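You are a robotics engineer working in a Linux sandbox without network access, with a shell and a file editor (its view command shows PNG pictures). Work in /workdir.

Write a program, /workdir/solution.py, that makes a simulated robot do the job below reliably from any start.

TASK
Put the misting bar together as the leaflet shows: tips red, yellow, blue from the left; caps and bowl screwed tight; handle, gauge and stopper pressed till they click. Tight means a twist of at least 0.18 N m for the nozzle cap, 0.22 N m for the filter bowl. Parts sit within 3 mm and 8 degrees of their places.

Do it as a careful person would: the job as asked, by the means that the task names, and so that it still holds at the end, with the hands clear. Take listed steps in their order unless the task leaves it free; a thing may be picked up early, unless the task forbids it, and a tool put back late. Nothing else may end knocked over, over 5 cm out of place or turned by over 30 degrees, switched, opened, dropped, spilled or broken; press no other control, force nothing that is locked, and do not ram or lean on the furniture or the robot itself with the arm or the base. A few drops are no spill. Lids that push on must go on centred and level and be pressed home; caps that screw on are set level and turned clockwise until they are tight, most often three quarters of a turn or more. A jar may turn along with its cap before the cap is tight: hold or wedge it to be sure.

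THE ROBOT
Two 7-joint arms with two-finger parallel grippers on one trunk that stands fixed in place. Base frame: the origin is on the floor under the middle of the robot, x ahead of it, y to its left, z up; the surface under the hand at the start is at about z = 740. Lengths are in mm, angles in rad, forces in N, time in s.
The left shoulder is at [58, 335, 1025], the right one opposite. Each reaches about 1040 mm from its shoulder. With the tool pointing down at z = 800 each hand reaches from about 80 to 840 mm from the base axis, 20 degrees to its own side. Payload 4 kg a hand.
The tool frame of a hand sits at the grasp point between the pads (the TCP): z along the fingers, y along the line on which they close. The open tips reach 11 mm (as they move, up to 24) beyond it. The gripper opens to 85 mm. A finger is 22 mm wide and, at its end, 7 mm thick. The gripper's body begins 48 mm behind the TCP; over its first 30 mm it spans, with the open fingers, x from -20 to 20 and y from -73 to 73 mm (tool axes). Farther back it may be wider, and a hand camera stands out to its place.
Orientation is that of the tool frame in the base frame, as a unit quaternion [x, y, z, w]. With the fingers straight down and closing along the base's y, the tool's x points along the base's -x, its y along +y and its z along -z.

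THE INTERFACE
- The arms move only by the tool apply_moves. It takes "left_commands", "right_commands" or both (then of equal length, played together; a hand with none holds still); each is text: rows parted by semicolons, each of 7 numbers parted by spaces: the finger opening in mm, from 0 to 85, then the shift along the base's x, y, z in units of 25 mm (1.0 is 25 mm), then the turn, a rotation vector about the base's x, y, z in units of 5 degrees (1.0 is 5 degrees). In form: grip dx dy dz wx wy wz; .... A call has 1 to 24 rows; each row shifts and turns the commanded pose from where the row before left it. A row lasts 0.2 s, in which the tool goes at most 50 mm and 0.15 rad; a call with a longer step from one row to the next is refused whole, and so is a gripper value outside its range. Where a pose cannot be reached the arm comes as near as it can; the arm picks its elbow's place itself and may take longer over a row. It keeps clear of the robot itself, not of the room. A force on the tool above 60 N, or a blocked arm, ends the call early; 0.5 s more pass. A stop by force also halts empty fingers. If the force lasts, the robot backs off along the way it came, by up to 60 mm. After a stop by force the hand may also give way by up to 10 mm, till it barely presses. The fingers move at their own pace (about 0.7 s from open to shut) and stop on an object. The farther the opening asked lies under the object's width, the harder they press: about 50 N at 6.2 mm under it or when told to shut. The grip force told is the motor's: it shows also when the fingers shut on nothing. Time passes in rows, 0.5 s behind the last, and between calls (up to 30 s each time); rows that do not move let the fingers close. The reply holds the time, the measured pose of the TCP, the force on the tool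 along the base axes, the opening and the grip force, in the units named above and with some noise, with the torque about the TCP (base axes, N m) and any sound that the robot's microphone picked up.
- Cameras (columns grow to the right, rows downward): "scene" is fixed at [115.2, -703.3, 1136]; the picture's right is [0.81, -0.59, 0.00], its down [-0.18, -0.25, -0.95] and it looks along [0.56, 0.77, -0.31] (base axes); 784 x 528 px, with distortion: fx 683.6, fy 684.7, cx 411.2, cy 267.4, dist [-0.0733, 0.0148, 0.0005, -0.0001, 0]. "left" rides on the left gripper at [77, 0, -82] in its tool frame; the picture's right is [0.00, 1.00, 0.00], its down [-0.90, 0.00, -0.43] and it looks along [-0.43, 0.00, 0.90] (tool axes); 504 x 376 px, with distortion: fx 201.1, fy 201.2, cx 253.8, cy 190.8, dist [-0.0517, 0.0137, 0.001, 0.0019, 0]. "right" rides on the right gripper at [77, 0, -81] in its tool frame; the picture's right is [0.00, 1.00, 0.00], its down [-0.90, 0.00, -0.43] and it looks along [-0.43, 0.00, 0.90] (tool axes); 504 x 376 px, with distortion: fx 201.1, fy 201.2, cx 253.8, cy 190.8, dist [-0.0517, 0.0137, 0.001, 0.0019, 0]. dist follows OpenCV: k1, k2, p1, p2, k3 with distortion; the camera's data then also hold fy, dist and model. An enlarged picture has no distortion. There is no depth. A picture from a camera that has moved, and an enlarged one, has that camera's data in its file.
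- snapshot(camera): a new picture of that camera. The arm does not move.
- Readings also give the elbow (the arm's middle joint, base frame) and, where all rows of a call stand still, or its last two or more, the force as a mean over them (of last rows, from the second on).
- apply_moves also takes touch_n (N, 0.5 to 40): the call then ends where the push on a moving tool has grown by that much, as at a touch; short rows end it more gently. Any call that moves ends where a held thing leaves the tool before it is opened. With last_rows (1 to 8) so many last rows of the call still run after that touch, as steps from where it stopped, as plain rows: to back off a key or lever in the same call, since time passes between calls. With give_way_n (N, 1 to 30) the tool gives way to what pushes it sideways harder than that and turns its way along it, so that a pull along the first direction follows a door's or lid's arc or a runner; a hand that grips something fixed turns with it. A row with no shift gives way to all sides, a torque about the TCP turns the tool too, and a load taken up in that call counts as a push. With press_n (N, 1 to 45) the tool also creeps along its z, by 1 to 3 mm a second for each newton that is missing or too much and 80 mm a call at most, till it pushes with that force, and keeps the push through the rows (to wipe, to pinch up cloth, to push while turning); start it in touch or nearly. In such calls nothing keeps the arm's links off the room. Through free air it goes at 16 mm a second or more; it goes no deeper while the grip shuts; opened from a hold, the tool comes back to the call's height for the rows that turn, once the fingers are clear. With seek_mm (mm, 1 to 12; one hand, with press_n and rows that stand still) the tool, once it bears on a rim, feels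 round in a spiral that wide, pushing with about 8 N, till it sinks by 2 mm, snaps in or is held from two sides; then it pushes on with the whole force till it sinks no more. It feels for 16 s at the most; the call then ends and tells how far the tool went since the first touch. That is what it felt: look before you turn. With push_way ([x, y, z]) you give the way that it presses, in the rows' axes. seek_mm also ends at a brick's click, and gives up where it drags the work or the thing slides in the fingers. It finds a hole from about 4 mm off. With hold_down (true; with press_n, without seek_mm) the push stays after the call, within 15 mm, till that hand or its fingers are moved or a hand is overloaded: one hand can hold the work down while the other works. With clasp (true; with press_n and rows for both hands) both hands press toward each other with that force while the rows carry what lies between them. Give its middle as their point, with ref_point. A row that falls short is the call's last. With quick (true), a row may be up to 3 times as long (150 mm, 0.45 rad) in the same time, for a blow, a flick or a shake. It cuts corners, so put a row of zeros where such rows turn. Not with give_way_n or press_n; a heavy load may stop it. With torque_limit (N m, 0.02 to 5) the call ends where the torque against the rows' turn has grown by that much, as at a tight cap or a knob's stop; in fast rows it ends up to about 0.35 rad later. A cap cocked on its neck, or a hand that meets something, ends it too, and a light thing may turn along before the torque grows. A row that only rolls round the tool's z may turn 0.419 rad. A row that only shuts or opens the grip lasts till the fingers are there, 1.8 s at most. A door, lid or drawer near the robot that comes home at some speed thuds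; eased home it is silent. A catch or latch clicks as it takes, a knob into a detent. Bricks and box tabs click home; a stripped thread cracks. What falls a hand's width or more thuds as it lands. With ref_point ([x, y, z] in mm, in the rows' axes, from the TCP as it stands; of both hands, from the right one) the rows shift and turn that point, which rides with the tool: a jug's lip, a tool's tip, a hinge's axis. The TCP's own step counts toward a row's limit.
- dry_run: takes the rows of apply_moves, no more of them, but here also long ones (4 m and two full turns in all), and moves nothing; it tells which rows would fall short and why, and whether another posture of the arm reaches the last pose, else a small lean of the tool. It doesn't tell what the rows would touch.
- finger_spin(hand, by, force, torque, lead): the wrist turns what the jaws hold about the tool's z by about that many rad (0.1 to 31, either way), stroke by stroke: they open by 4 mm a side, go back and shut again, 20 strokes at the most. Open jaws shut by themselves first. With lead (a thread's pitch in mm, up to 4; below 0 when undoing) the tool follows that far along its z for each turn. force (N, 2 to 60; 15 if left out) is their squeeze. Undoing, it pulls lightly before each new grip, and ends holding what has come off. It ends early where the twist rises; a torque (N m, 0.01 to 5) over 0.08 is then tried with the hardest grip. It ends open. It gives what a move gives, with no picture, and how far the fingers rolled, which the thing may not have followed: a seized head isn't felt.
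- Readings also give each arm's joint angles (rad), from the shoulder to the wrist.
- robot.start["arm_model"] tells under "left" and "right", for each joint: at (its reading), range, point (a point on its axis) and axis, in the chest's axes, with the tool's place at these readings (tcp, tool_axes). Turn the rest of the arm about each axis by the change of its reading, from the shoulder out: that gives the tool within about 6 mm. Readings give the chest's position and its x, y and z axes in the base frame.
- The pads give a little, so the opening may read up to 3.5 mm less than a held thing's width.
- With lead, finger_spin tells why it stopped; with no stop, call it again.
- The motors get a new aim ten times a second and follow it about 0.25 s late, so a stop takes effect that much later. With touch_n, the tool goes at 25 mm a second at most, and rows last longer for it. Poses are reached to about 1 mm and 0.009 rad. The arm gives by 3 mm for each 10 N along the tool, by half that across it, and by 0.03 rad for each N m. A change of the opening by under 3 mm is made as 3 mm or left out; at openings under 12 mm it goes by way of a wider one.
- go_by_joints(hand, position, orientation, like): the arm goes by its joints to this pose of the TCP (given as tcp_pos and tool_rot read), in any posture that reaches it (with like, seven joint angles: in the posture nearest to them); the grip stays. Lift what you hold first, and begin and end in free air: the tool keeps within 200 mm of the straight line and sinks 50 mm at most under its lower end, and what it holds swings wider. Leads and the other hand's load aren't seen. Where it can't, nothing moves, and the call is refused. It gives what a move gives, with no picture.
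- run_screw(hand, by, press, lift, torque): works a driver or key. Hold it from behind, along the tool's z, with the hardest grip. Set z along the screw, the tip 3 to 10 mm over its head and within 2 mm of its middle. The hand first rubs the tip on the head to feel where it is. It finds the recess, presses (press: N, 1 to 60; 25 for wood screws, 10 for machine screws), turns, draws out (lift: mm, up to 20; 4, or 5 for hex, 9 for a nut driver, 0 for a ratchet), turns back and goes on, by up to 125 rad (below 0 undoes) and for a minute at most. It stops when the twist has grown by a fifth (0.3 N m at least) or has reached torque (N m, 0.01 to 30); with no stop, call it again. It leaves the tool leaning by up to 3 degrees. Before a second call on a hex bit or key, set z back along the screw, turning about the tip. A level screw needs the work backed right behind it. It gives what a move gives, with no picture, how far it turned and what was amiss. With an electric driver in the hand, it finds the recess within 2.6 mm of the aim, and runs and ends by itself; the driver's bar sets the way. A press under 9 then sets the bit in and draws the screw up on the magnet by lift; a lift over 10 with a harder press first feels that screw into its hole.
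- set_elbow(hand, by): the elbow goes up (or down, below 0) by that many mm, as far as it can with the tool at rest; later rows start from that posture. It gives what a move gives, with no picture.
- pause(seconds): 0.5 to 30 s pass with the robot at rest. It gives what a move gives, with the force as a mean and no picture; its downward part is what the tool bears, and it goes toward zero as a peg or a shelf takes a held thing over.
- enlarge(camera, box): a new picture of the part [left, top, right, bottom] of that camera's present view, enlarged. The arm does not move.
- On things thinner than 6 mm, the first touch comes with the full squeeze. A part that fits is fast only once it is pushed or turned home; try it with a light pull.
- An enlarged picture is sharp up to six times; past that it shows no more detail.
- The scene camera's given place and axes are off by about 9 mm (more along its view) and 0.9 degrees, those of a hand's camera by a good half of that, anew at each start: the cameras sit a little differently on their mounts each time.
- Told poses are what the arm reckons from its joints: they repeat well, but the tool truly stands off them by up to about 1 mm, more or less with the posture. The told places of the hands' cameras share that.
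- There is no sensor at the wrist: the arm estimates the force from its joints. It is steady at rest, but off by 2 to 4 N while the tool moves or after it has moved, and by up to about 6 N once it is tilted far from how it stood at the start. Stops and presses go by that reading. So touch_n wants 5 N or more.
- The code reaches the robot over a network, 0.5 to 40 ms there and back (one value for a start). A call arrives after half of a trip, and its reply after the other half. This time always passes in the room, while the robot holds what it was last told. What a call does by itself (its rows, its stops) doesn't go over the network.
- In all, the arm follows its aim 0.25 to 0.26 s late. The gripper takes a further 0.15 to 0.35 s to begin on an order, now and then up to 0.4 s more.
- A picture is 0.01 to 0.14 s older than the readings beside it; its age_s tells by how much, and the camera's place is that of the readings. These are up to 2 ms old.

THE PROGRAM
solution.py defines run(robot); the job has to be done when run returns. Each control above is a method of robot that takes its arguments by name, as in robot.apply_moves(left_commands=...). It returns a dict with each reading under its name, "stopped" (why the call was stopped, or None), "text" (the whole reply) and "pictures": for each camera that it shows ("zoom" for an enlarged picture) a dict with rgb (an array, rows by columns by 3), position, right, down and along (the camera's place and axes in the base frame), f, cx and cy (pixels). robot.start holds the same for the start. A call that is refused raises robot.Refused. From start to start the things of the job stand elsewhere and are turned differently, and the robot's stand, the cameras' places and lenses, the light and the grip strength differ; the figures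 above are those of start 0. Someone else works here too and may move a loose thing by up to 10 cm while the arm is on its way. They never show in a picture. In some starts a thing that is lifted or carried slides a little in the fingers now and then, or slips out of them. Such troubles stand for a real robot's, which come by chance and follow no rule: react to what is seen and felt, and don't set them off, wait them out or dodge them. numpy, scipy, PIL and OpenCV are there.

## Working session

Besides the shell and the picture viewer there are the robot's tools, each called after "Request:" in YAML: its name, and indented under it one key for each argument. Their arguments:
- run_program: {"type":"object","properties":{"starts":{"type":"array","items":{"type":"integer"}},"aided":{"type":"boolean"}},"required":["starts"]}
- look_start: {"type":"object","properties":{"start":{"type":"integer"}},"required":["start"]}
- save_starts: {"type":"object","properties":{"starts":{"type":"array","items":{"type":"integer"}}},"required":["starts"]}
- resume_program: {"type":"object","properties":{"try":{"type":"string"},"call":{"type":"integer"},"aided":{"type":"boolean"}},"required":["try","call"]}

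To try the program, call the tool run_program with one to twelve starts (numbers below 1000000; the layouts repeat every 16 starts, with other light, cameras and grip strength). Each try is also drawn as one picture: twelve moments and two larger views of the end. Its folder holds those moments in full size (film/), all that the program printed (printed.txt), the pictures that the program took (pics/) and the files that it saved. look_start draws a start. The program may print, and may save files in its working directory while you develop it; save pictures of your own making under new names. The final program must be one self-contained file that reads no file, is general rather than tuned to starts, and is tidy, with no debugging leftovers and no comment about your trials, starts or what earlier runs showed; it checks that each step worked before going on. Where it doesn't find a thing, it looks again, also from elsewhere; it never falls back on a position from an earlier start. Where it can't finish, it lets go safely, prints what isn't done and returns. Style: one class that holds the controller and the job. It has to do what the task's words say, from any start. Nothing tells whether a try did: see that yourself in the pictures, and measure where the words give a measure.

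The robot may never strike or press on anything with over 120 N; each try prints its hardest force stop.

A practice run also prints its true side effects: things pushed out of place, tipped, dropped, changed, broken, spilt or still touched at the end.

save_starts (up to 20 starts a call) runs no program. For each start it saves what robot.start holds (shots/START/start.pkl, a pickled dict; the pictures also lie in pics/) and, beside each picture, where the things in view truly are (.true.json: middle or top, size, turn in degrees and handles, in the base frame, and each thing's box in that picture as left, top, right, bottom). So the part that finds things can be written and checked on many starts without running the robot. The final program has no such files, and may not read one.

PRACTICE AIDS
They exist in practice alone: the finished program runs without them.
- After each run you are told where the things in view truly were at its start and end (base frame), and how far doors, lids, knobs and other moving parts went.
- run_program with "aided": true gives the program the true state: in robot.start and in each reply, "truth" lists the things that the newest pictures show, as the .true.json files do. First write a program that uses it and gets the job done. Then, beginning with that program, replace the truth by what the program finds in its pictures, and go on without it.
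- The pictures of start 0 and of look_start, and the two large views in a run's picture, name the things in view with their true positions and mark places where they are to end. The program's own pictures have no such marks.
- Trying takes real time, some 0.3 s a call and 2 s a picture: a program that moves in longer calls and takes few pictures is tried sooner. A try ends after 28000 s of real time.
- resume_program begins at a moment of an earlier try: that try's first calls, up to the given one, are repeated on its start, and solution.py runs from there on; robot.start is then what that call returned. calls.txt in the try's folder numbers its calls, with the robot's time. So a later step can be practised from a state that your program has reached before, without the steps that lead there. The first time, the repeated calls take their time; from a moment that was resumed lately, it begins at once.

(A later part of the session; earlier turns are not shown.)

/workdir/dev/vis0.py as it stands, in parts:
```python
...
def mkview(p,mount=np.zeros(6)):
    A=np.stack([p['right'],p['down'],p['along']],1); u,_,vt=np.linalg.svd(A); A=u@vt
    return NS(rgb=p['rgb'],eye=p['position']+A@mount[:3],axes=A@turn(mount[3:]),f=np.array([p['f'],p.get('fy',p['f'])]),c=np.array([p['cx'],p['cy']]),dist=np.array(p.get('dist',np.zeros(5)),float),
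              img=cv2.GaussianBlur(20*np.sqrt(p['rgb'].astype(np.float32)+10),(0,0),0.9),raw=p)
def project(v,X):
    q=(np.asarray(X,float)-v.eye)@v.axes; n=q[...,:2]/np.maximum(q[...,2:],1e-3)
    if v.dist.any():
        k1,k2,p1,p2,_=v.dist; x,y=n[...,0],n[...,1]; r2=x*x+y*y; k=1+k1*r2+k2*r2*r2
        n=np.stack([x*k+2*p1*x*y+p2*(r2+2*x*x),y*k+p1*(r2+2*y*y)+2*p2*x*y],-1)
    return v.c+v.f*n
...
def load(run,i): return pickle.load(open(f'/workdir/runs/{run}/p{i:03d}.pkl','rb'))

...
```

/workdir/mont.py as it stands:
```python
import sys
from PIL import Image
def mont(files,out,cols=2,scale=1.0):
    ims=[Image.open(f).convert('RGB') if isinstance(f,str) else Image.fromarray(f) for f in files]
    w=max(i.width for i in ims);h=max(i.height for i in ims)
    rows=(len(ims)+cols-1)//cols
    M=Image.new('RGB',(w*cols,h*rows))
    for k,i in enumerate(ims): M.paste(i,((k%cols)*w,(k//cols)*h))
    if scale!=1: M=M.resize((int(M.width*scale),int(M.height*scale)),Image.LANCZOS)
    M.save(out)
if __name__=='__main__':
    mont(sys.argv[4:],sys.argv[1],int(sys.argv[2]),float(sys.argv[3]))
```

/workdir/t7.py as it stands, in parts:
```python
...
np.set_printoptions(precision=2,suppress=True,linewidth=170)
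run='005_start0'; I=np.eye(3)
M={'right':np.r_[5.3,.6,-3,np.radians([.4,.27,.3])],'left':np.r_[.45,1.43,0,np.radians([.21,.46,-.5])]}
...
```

```bash
cd /workdir; R=runs/006_start0; grep -v '^pic' $R/printed.txt | cut -c1-260 | sed 's/right joints allow a turn about the tool.s z of//' | head -50; python3 mont.py v/a.png 4 1 $R/p0{08..23}.png;  python3 mont.py v/b.png 3 0.85 $R/p00{0,2,4,1,5,7}.png
```

```text
move right [ 420. -330. 1030.] err [-0.4 -0.1  0.3] [ 0.03 -0.25  0.08] F [0.8, 1.1, -0.4] stopped None t 1.6 real 3.2 []
     t 2.3 pos [419.9, -329.9, 1030.1] F [0.7, 1.2, -0.4] T [-0.17, 0.01, -0.06] open 85.1 0.1 | stop: None | [": [5.411, -1.745]"] real 1.4
move right [ 420. -330. 1030.] err [ 0.1 -0.1 -0.1] [-0.06  0.51  0.08] F [0.1, 0.2, 0.0] stopped None t 4.2 real 3.0 []
     t 5.0 pos [420.0, -330.1, 1029.9] F [0.1, 0.3, 0.0] T [-0.02, -0.14, 0.01] open 29.7 0.0 | stop: None | [": [5.411, -1.745]"] real 1.5
move right [ 420. -330. 1030.] err [ 0.2 -0.1 -0.1] [ 0.1   0.05 -0.1 ] F [-0.4, 0.2, 0.6] stopped None t 8.5 real 6.0 []
     t 9.2 pos [420.2, -330.3, 1030.3] F [-0.4, 0.2, 0.3] T [0.0, -0.14, 0.02] open 29.7 0.1 | stop: None | [": [6.283, -0.175]"] real 1.3
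move right [ 420. -330. 1030.] err [-0.5  0.3  0.3] [ 0.15 -0.05 -0.2 ] F [0.3, 0.2, 0.1] stopped None t 11.2 real 2.9 []
     t 12.0 pos [419.5, -329.7, 1030.2] F [0.3, 0.2, 0.1] T [0.06, -0.12, 0.04] open 85.1 0.0 | stop: None | [": [6.283, -0.175]"] real 1.8
move right [ 420 -330  790] err [-0.6  0.5 -0.8] [0.   0.46 0.23] F [-0.7, 1.5, 1.2] stopped None t 14.4 real 4.4 []
    table t 16.4 pos [420.8, -329.3, 763.5] F [0.4, 0.6, 1.9] T [-0.21, 0.01, 0.17] open 29.9 0.1 | stop: stopped in row 7 (right hand): the force on the tool changed by as much as was asked; the commanded pose now lies on the row's line, as far along as the t
     t 17.3 pos [420.9, -329.2, 763.5] F [0.8, 0.7, 1.3] T [-0.21, 0.02, 0.17] open 29.9 0.4 | stop: None | [": [6.283, -1.222]"] real 2.1
     t 18.0 pos [420.5, -329.4, 794.0] F [1.1, 0.9, -0.4] T [-0.08, 0.18, 0.01] open 29.9 0.1 | stop: None | [": [6.283, -1.222]"] real 1.5
move right [ 420 -330  790] err [-0.4 -0.5 -0.9] [0.34 0.   0.23] F [0.7, 1.5, 1.8] stopped None t 19.3 real 2.5 []
    table t 21.2 pos [420.2, -330.4, 764.0] F [0.0, -0.3, 1.9] T [0.08, -0.01, 0.17] open 0.0 39.2 | stop: stopped in row 7 (right hand): the force on the tool changed by as much as was asked; the commanded pose now lies on the row's line, as far along as the 
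     t 22.1 pos [420.2, -330.5, 764.0] F [0.0, -0.1, 1.0] T [0.09, 0.02, 0.19] open 0.0 39.4 | stop: None | [": [6.283, -1.222]"] real 2.0
     t 22.9 pos [420.4, -330.5, 794.1] F [0.7, 1.1, -1.5] T [-0.22, 0.03, -0.01] open 0.0 38.6 | stop: None | [": [6.283, -1.222]"] real 2.1
move right [ 383.  -138.   843.4] err [-0.2 -0.7 -0.1] [ 0.   -0.11 -0.34] F [-1.0, -0.1, 0.1] stopped None t 25.2 real 4.4 []
move right [ 383.  -138.   783.4] err [0.  0.7 0.6] [-0.11  0.    0.11] F [-0.5, 1.1, -0.3] stopped None t 27.2 real 3.8 []
    close t 29.1 pos [383.0, -137.2, 784.1] F [-0.9, 0.7, 2.3] T [-0.05, -0.13, -0.05] open 17.2 19.1 | stop: None | [": [6.283, -1.571]"] real 5.4
move right [ 383.  -138.   860.9] err [ 0.1 -0.3 -0.4] [-0.11  0.    0.11] F [0.4, 0.6, -1.2] stopped None t 30.2 real 3.3 []
move right [593.4 -84.7 860.9] err [ 0.   0.3 -1.2] [-0.11  0.11 -0.11] F [-1.0, 0.8, -0.5] stopped None t 31.7 real 5.0 []
    truth {'name': 'nozzle strainer', 'centre': [594.0, -85.0, 829.0], 'yaw': -37.0, 'tilt': 2, 'foot_top_z': [815.0, 843.0]}
expected tcp z 830.9216857990081
    down t 34.2 pos [593.7, -84.6, 832.3] F [0.0, 1.5, 1.3] T [-0.19, -0.23, 0.14] open 17.2 19.1 | stop: stopped in row 9 (right hand): the force on the tool changed by as much as was asked; the commanded pose now lies on the row's line, as far along as the t
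    rest t 35.2 pos [593.7, -84.6, 832.4] F [-0.1, 1.7, 1.0] T [-0.19, -0.22, 0.14] open 17.2 19.0 | stop: None | [": [6.283, -1.047]"] real 2.7
    truth {'name': 'nozzle strainer', 'centre': [593.0, -85.0, 802.0], 'yaw': -37.0, 'tilt': 0, 'foot_top_z': [788.0, 816.0]}
    release t 36.9 pos [593.2, -84.8, 872.7] F [0.3, 2.0, 0.9] T [-0.38, -0.01, 0.0] open 35.6 0.1 | stop: None | [": [6.283, -1.047]"] real 3.6
    truth {'name': 'nozzle strainer', 'centre': [593.0, -85.0, 802.0], 'yaw': -37.0, 'tilt': 0, 'foot_top_z': [788.0, 816.0]}
move right [ 611.  -242.   837.5] err [ 0.1  0.7 -0.8] [0.23 0.11 0.23] F [0.4, 2.6, 0.8] stopped None t 38.3 real 2.8 []
move right [ 611.  -242.   777.5] err [ 0.   0.5 -0.3] [-0.11  0.11  0.11] F [1.7, 0.6, 1.2] stopped None t 39.6 real 2.4 []
    close t 40.7 pos [611.8, -242.0, 778.5] F [1.4, 0.8, 0.7] T [0.0, 0.23, 0.12] open 12.9 18.9 | stop: None | [": [6.283, -0.873]"] real 3.0
move right [ 611.  -242.   876.7] err [-0.3  0.2  0. ] [-0.11 -0.23  0.11] F [-0.2, 0.9, 0.1] stopped None t 42.2 real 3.9 []
move right [593.4 -84.7 876.7] err [ 0.3 -0.1 -0.8] [-0.23 -0.11 -0.23] F [0.5, 2.1, 1.5] stopped None t 43.5 real 3.2 []
    truth {'name': 'blue spray tip', 'centre': [593.0, -85.0, 849.0], 'yaw': -110.0, 'tilt': 0, 'foot_top_z': [837.0, 861.0]}
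expected tcp z 846.6913036902105
    down t 46.0 pos [593.8, -84.9, 848.6] F [-0.1, 1.0, 3.5] T [-0.11, 0.01, 0.11] open 12.9 18.7 | stop: stopped in row 9 (right hand): the force on the tool changed by as much as was asked; the commanded pose now lies on the row's line, as far along as the t
    rest t 47.0 pos [593.8, -84.8, 848.6] F [-0.1, 1.2, 2.8] T [-0.12, 0.01, 0.14] open 12.9 18.4 | stop: None | [": [6.283, -1.047]"] real 3.2
    truth {'name': 'blue spray tip', 'centre': [593.0, -85.0, 822.0], 'yaw': -109.0, 'tilt': 0, 'foot_top_z': [810.0, 834.0]}
    release t 48.8 pos [593.5, -84.5, 889.2] F [0.8, 0.6, -0.7] T [-0.12, -0.05, -0.06] open 34.7 0.0 | stop: None | [": [6.283, -1.047]"] real 4.4
    truth {'name': 'blue spray tip', 'centre': [593.0, -85.0, 822.0], 'yaw': -109.0, 'tilt': 0, 'foot_top_z': [810.0, 834.0]}
move right [ 434.  -225.   832.4] err [-0.6 -0.4 -1. ] [ 0.11  0.   -0.23] F [0.5, 1.0, 0.0] stopped None t 50.6 real 3.7 []
move right [ 434.  -225.   772.4] err [ 0.  -0.2 -0.1] [0.   0.34 0.23] F [0.8, 1.0, 1.4] stopped None t 51.9 real 2.5 []
    close t 53.1 pos [434.0, -225.2, 772.4] F [0.8, 0.8, 1.3] T [-0.15, 0.2, 0.26] open 32.0 18.7 | stop: None | [": [6.283, -1.396]"] real 3.6
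move right [ 434.  -225.   865.4] err [0.5 0.1 0.3] [-0.11 -0.23 -0.11] F [1.5, 0.5, -1.0] stopped None t 54.5 real 4.7 []
move right [593.4 -84.7 865.4] err [-0.1 -0.2 -0.4] [ 0.   -0.11  0.  ] F [-0.1, 0.7, 0.2] stopped None t 56.2 real 5.6 []
    truth {'name': 'nozzle cap', 'centre': [594.0, -85.0, 845.0], 'yaw': 179.0, 'tilt': 0, 'foot_top_z': [832.0, 857.0]}
expected tcp z 835.4380191006028
    down t 58.8 pos [593.4, -84.1, 837.4] F [-0.5, 1.5, 0.9] T [-0.25, -0.19, 0.14] open 32.0 18.8 | stop: stopped in row 9 (right hand): the force on the tool changed by as much as was asked; the commanded pose now lies on the row's line, as far along as the 
    rest t 59.7 pos [593.4, -84.1, 837.4] F [-0.3, 4.6, -0.1] T [-0.36, -0.19, 0.11] open 32.0 18.3 | stop: None | [": [6.283, -1.047]"] real 3.3
    truth {'name': 'nozzle cap', 'centre': [594.0, -84.0, 816.0], 'yaw': -179.0, 'tilt': 0, 'foot_top_z': [804.0, 829.0]}
```

View /workdir/v/a.png

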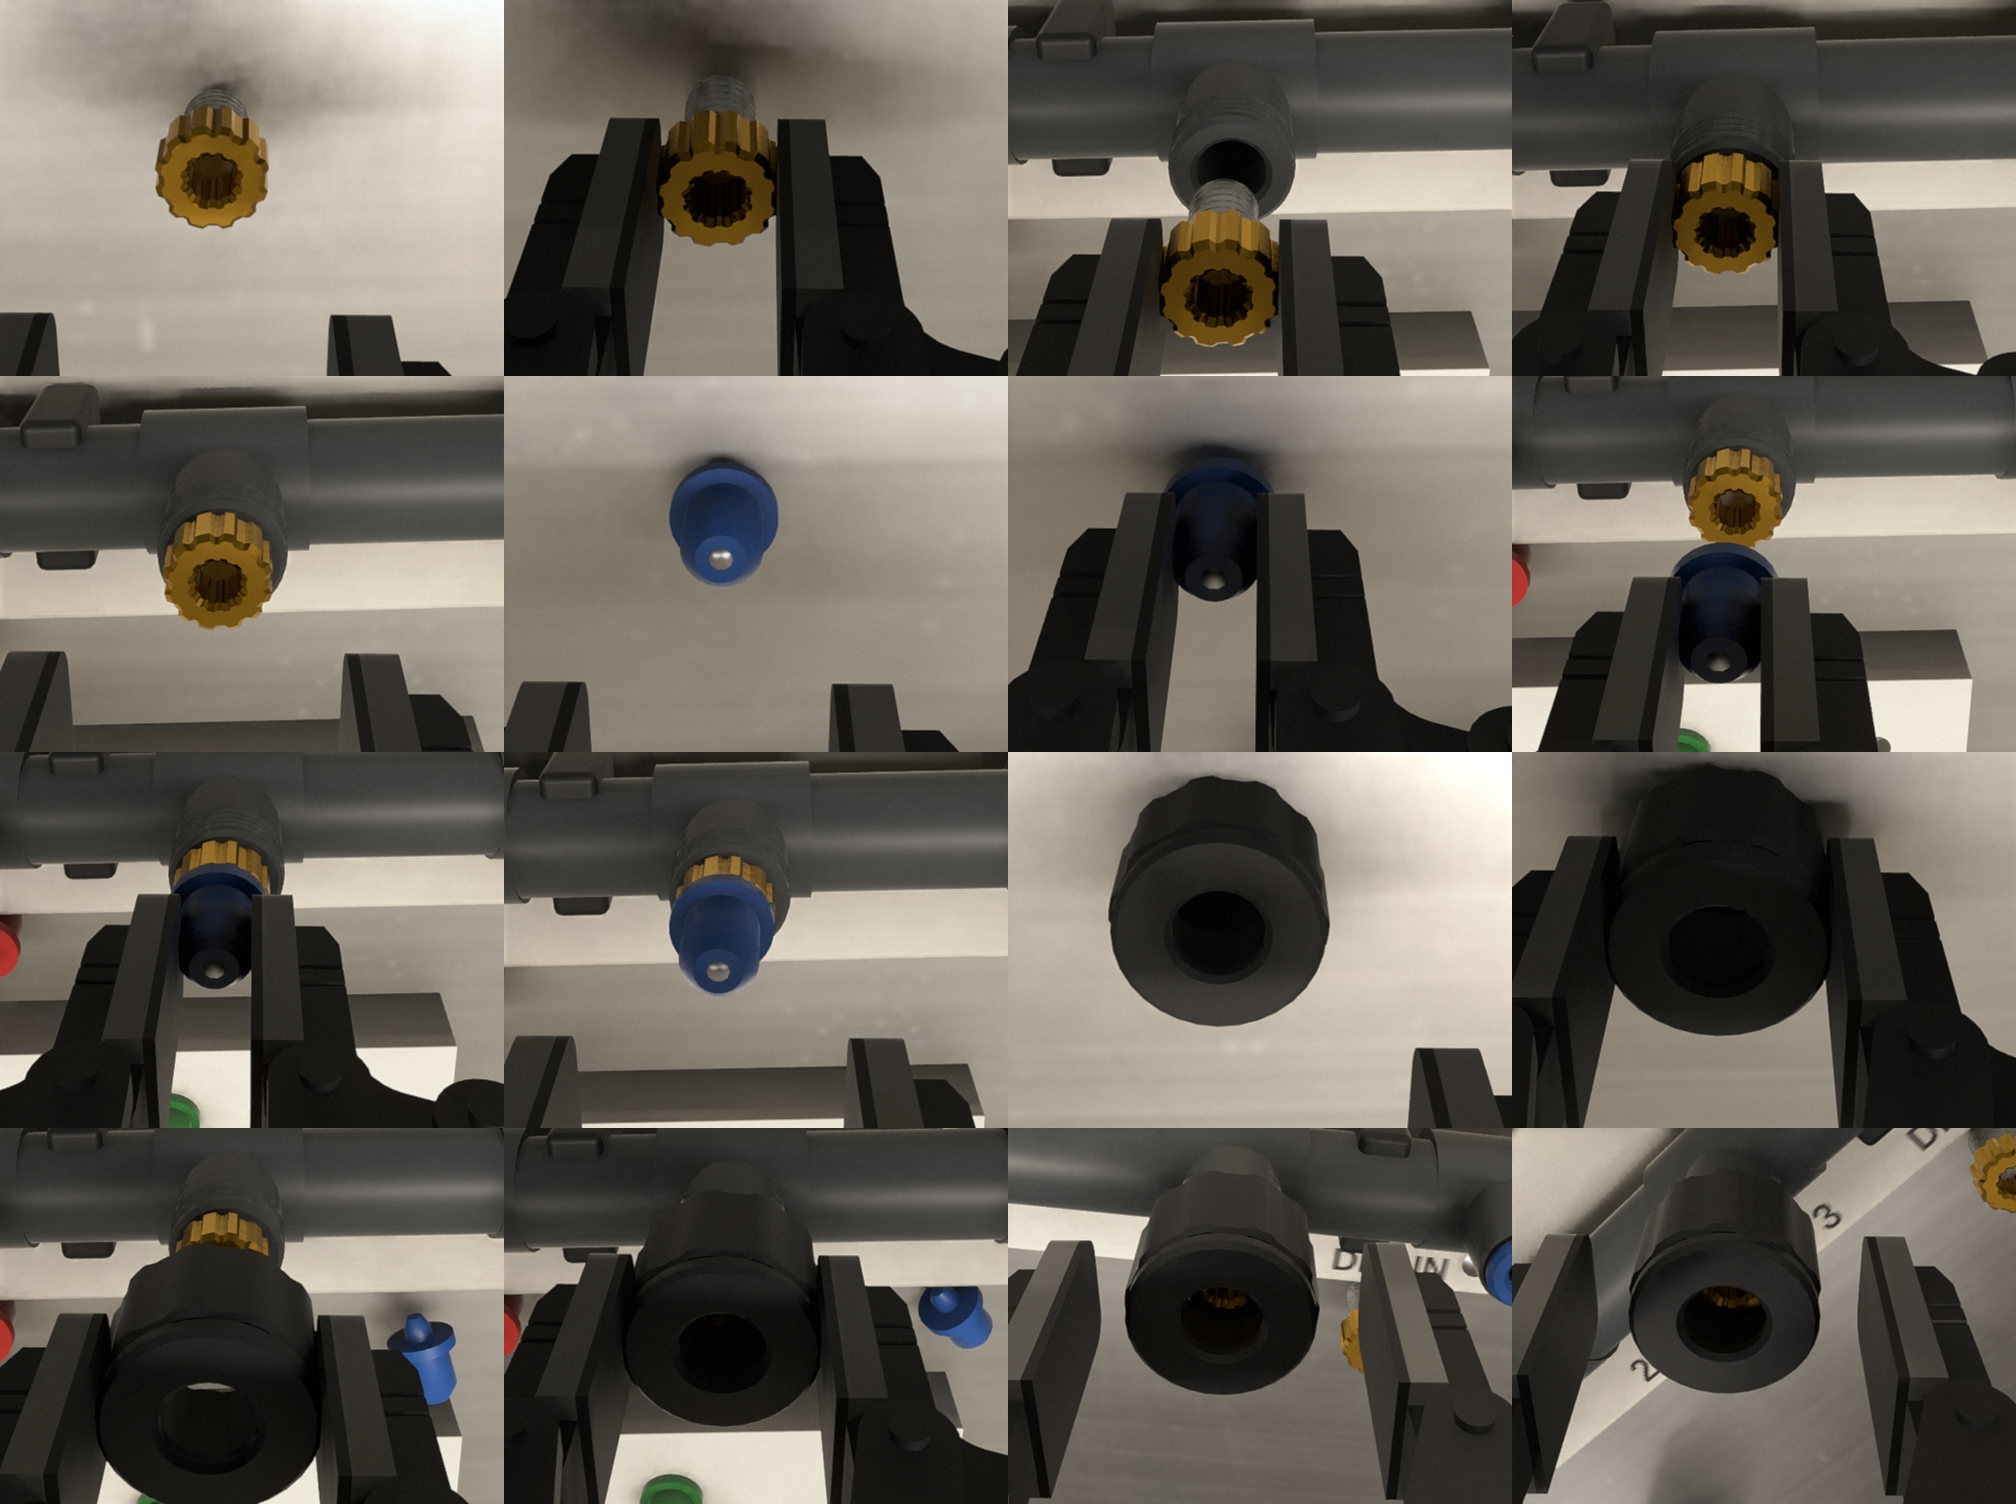

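View /workdir/v/b.png

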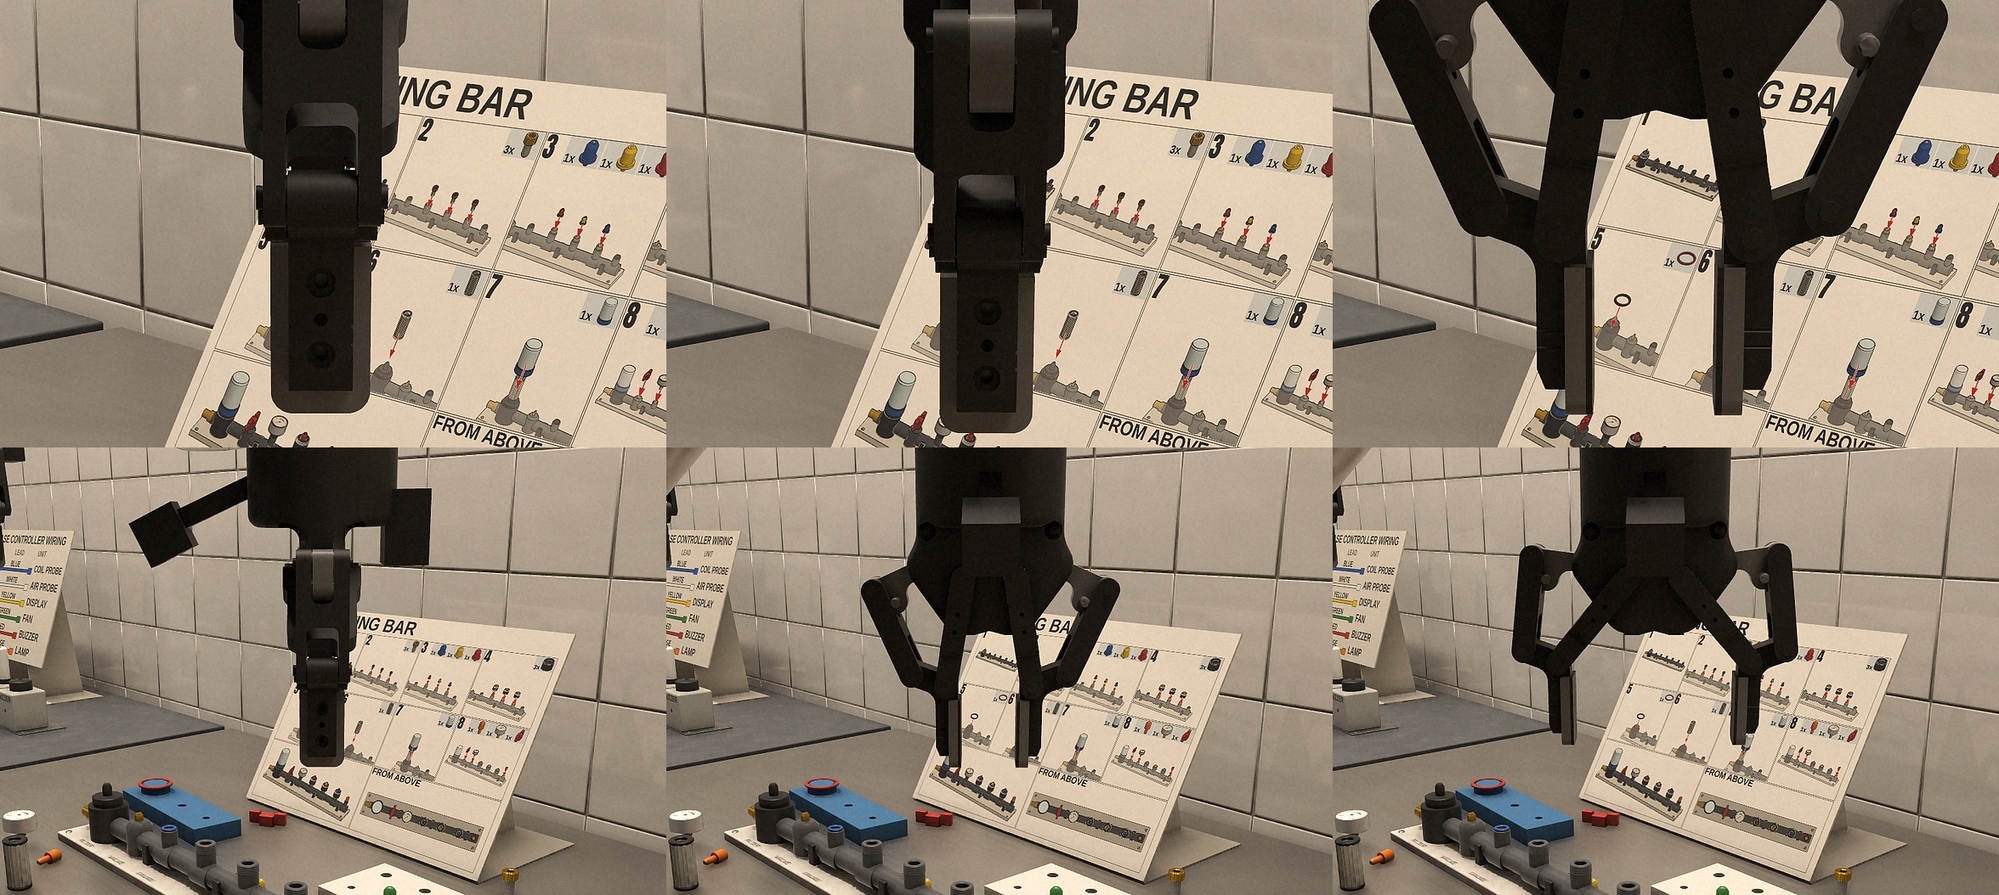

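```bash
cd /workdir; R=runs/006_start0; head -c 1500 $R/calls.txt; echo; ls $R/pics | head; cat > t9.py <<'EOF'
import re,numpy as np
np.set_printoptions(precision=2,suppress=True)
# reconstruct commanded pose for the right hand in run 005
L=[l for l in open('runs/005_start0/printed.txt') if l.startswith('move right')]
meas=np.array([489.5,-234.8,1031.7]);cmd=meas.copy()
for l in L:
    a=[np.array(x.split(),float) for x in re.findall(r'\[([^\]]*)\]',l)[:2]]
    cmd=cmd+a[0]-meas; meas=a[0]+a[1]
    print(a[1],meas-cmd)
EOF
python3 t9.py
cat > t10.py <<'EOF'
import sys; sys.path.insert(0,'dev')
from vis0 import *
from mont import mont
M={'right':np.r_[5.47,.57,-4.5,np.radians([.43,.24,-1.06])],'left':np.r_[.45,1.43,0,np.radians([.21,.46,-.5])]}
def rect(v,z,x0,x1,y0,y1,res):
    X,Y=np.meshgrid(np.arange(x1,x0,-res),np.arange(y1,y0,-res),indexing='ij')
    uv=project(v,np.stack([X,Y,0*X+z],-1)).astype(np.float32)
    im=cv2.remap(v.rgb,uv[...,0],uv[...,1],cv2.INTER_CUBIC)
    for x in range(int(np.ceil(x0/50))*50,x1,50):
        r=int((x1-x)/res); cv2.line(im,(0,r),(im.shape[1],r),(0,255,0),1); cv2.putText(im,str(x),(2,r-2),0,.4,(255,255,0))
    for y in range(int(np.ceil(y0/50))*50,y1,50):
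        c=int((y1-y)/res); cv2.line(im,(c,0),(c,im.shape[0]),(0,255,0),1); cv2.putText(im,str(y),(c+2,12),0,.4,(255,255,0))
    return im
if __name__=='__main__':
    a=mkview(load('005_start0',67),M['left']); b=mkview(load('005_start0',23),M['right'])
    mont([rect(a,752,520,950,-100,450,.6),rect(b,758,520,950,-350,200,.6)],'v/a.png',2)
EOF
python3 t10.py
```

```text
1 1.6 s apply_moves
2 2.3 s apply_moves
3 2.3 s enlarge
4 2.6 s enlarge
5 4.2 s apply_moves
6 5.0 s apply_moves
7 5.0 s enlarge
8 5.2 s enlarge
9 8.5 s apply_moves
10 9.2 s apply_moves
11 9.2 s enlarge
12 9.5 s enlarge
13 11.2 s apply_moves
14 12.0 s apply_moves
15 12.0 s enlarge
16 12.3 s enlarge
17 14.4 s apply_moves
18 16.4 s apply_moves
19 17.3 s apply_moves
20 18.0 s apply_moves
21 19.3 s apply_moves
22 21.2 s apply_moves
23 22.1 s apply_moves
24 22.9 s apply_moves
25 25.2 s apply_moves
26 25.2 s enlarge
27 27.2 s apply_moves
28 29.1 s apply_moves
29 29.1 s enlarge
30 30.2 s apply_moves
31 31.7 s apply_moves
32 31.7 s enlarge
33 34.2 s apply_moves
34 35.2 s apply_moves
35 35.2 s enlarge
36 36.9 s apply_moves
37 36.9 s enlarge
38 38.3 s apply_moves
39 38.4 s enlarge
40 39.6 s apply_moves
41 40.7 s apply_moves
42 40.8 s enlarge
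43 42.2 s apply_moves
44 43.5 s apply_moves
45 43.5 s enlarge
46 46.0 s apply_moves
47 47.0 s apply_moves
48 47.0 s enlarge
49 48.8 s apply_moves
50 48.9 s enlarge
51 50.6 s apply_moves
52 50.7 s enlarge
53 51.9 s apply_moves
54 53.1 s apply_moves
55 53.1 s enlarge
56 54.5 s apply_moves
57 56.2 s apply_moves
58 56.2 s enlarge
59 58.8 s apply_moves
60 59.7 s apply_moves
61 59.8 s enlarge
62 69.3 s finger_spin
63 69.3 s enlarge
64 87.5 s finger_spin
65 87.5 s enlarge

000_left.json
000_left.png
000_right.json
000_right.png
000_scene.json
000_scene.png
003_zoom.json
003_zoom.png
004_zoom.json
004_zoom.png
[-0.5  0.6 -0.9] [-0.5  0.6 -0.9]
[ 1.1 -1.7  0.1] [ 0.6 -1.1 -0.8]
[ 0.1 -0.9  1.1] [ 0.7 -2.   0.3]
[ 0.1  0.2 -0.3] [ 0.8 -1.8  0. ]
[ 0.  -0.1  0.1] [ 0.8 -1.9  0.1]
[ 0.4 -0.1  0.4] [ 1.2 -2.   0.5]
[-0.4 -0.5  0.1] [ 0.8 -2.5  0.6]
[ 0.2 -0.1 -0. ] [ 1.  -2.6  0.6]
[ 0.9  0.9 -0.5] [ 1.9 -1.7  0.1]
[ 0.4 -0.6  0.8] [ 2.3 -2.3  0.9]
[-0.5 -0.3 -0.1] [ 1.8 -2.6  0.8]
[ 0.1 -0.6  0.6] [ 1.9 -3.2  1.4]
[ 0.4  1.  -0.2] [ 2.3 -2.2  1.2]
[-0.6  0.   0.1] [ 1.7 -2.2  1.3]
[-0.2  0.4 -0.7] [ 1.5 -1.8  0.6]
[63.1 24.3  8.9] [64.6 22.5  9.5]
[-0.2  0.   0.5] [64.4 22.5 10. ]
[74.4 29.2 11.4] [138.8  51.7  21.4]
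[ 0.7 -0.1  1. ] [139.5  51.6  22.4]
[-1.1 -0.5 -0.7] [138.4  51.1  21.7]
[-0.4  1.1  0.5] [138.   52.2  22.2]
```

View /workdir/v/a.png

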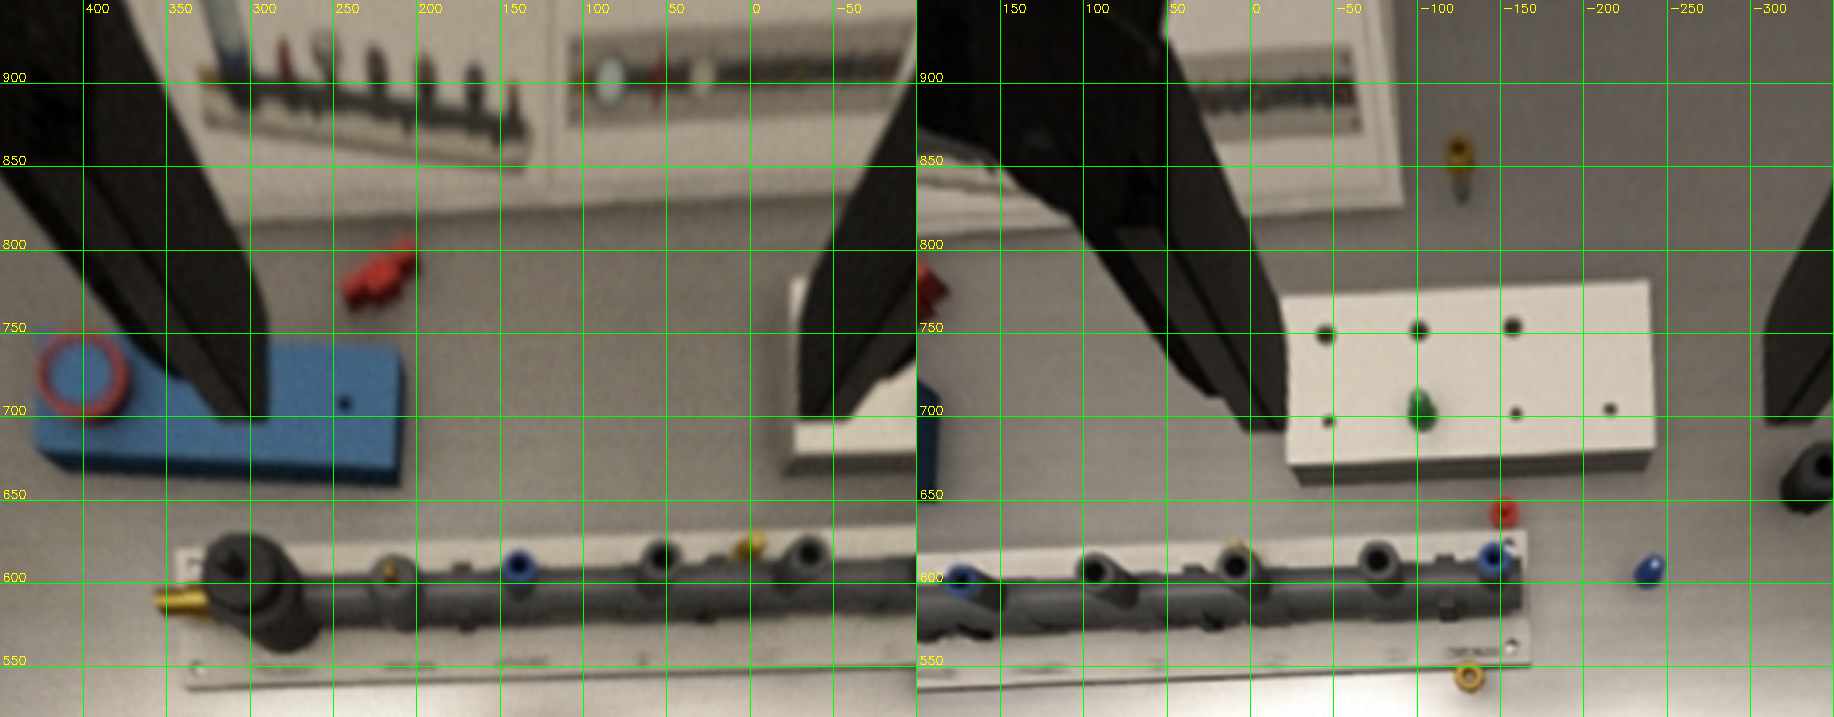

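```bash
cd /workdir; cat > t11.py <<'EOF'
exec(open('t10.py').read().split("if __name__")[0])
np.set_printoptions(precision=1,suppress=True,linewidth=170)
run='005_start0'
def crop(i,box,s,run=run):
    im=load(run,i)['rgb'][box[1]:box[3],box[0]:box[2]]; im=cv2.resize(im,None,fx=s,fy=s,interpolation=cv2.INTER_CUBIC)
    for x in range(box[0]//20*20+20,box[2],20): cv2.putText(im,str(x),(int((x-box[0]+.5)*s)-10,10),0,.35,(0,255,0)); cv2.line(im,(int((x-box[0]+.5)*s),12),(int((x-box[0]+.5)*s),20),(0,255,0))
    for y in range(box[1]//20*20+20,box[3],20): cv2.putText(im,str(y),(0,int((y-box[1]+.5)*s)+4),0,.35,(0,255,0)); cv2.line(im,(22,int((y-box[1]+.5)*s)),(30,int((y-box[1]+.5)*s)),(0,255,0))
    return im
mont([crop(76,(120,90,380,290),2.4),crop(77,(150,110,350,280),3),crop(89,(200,150,460,350),2.4),crop(38,(230,120,420,280),3),crop(58,(230,120,420,280),3),crop(62,(200,110,400,280),3)],'v/a.png',3)
EOF
python3 t11.py
```

```text
(no output)
```

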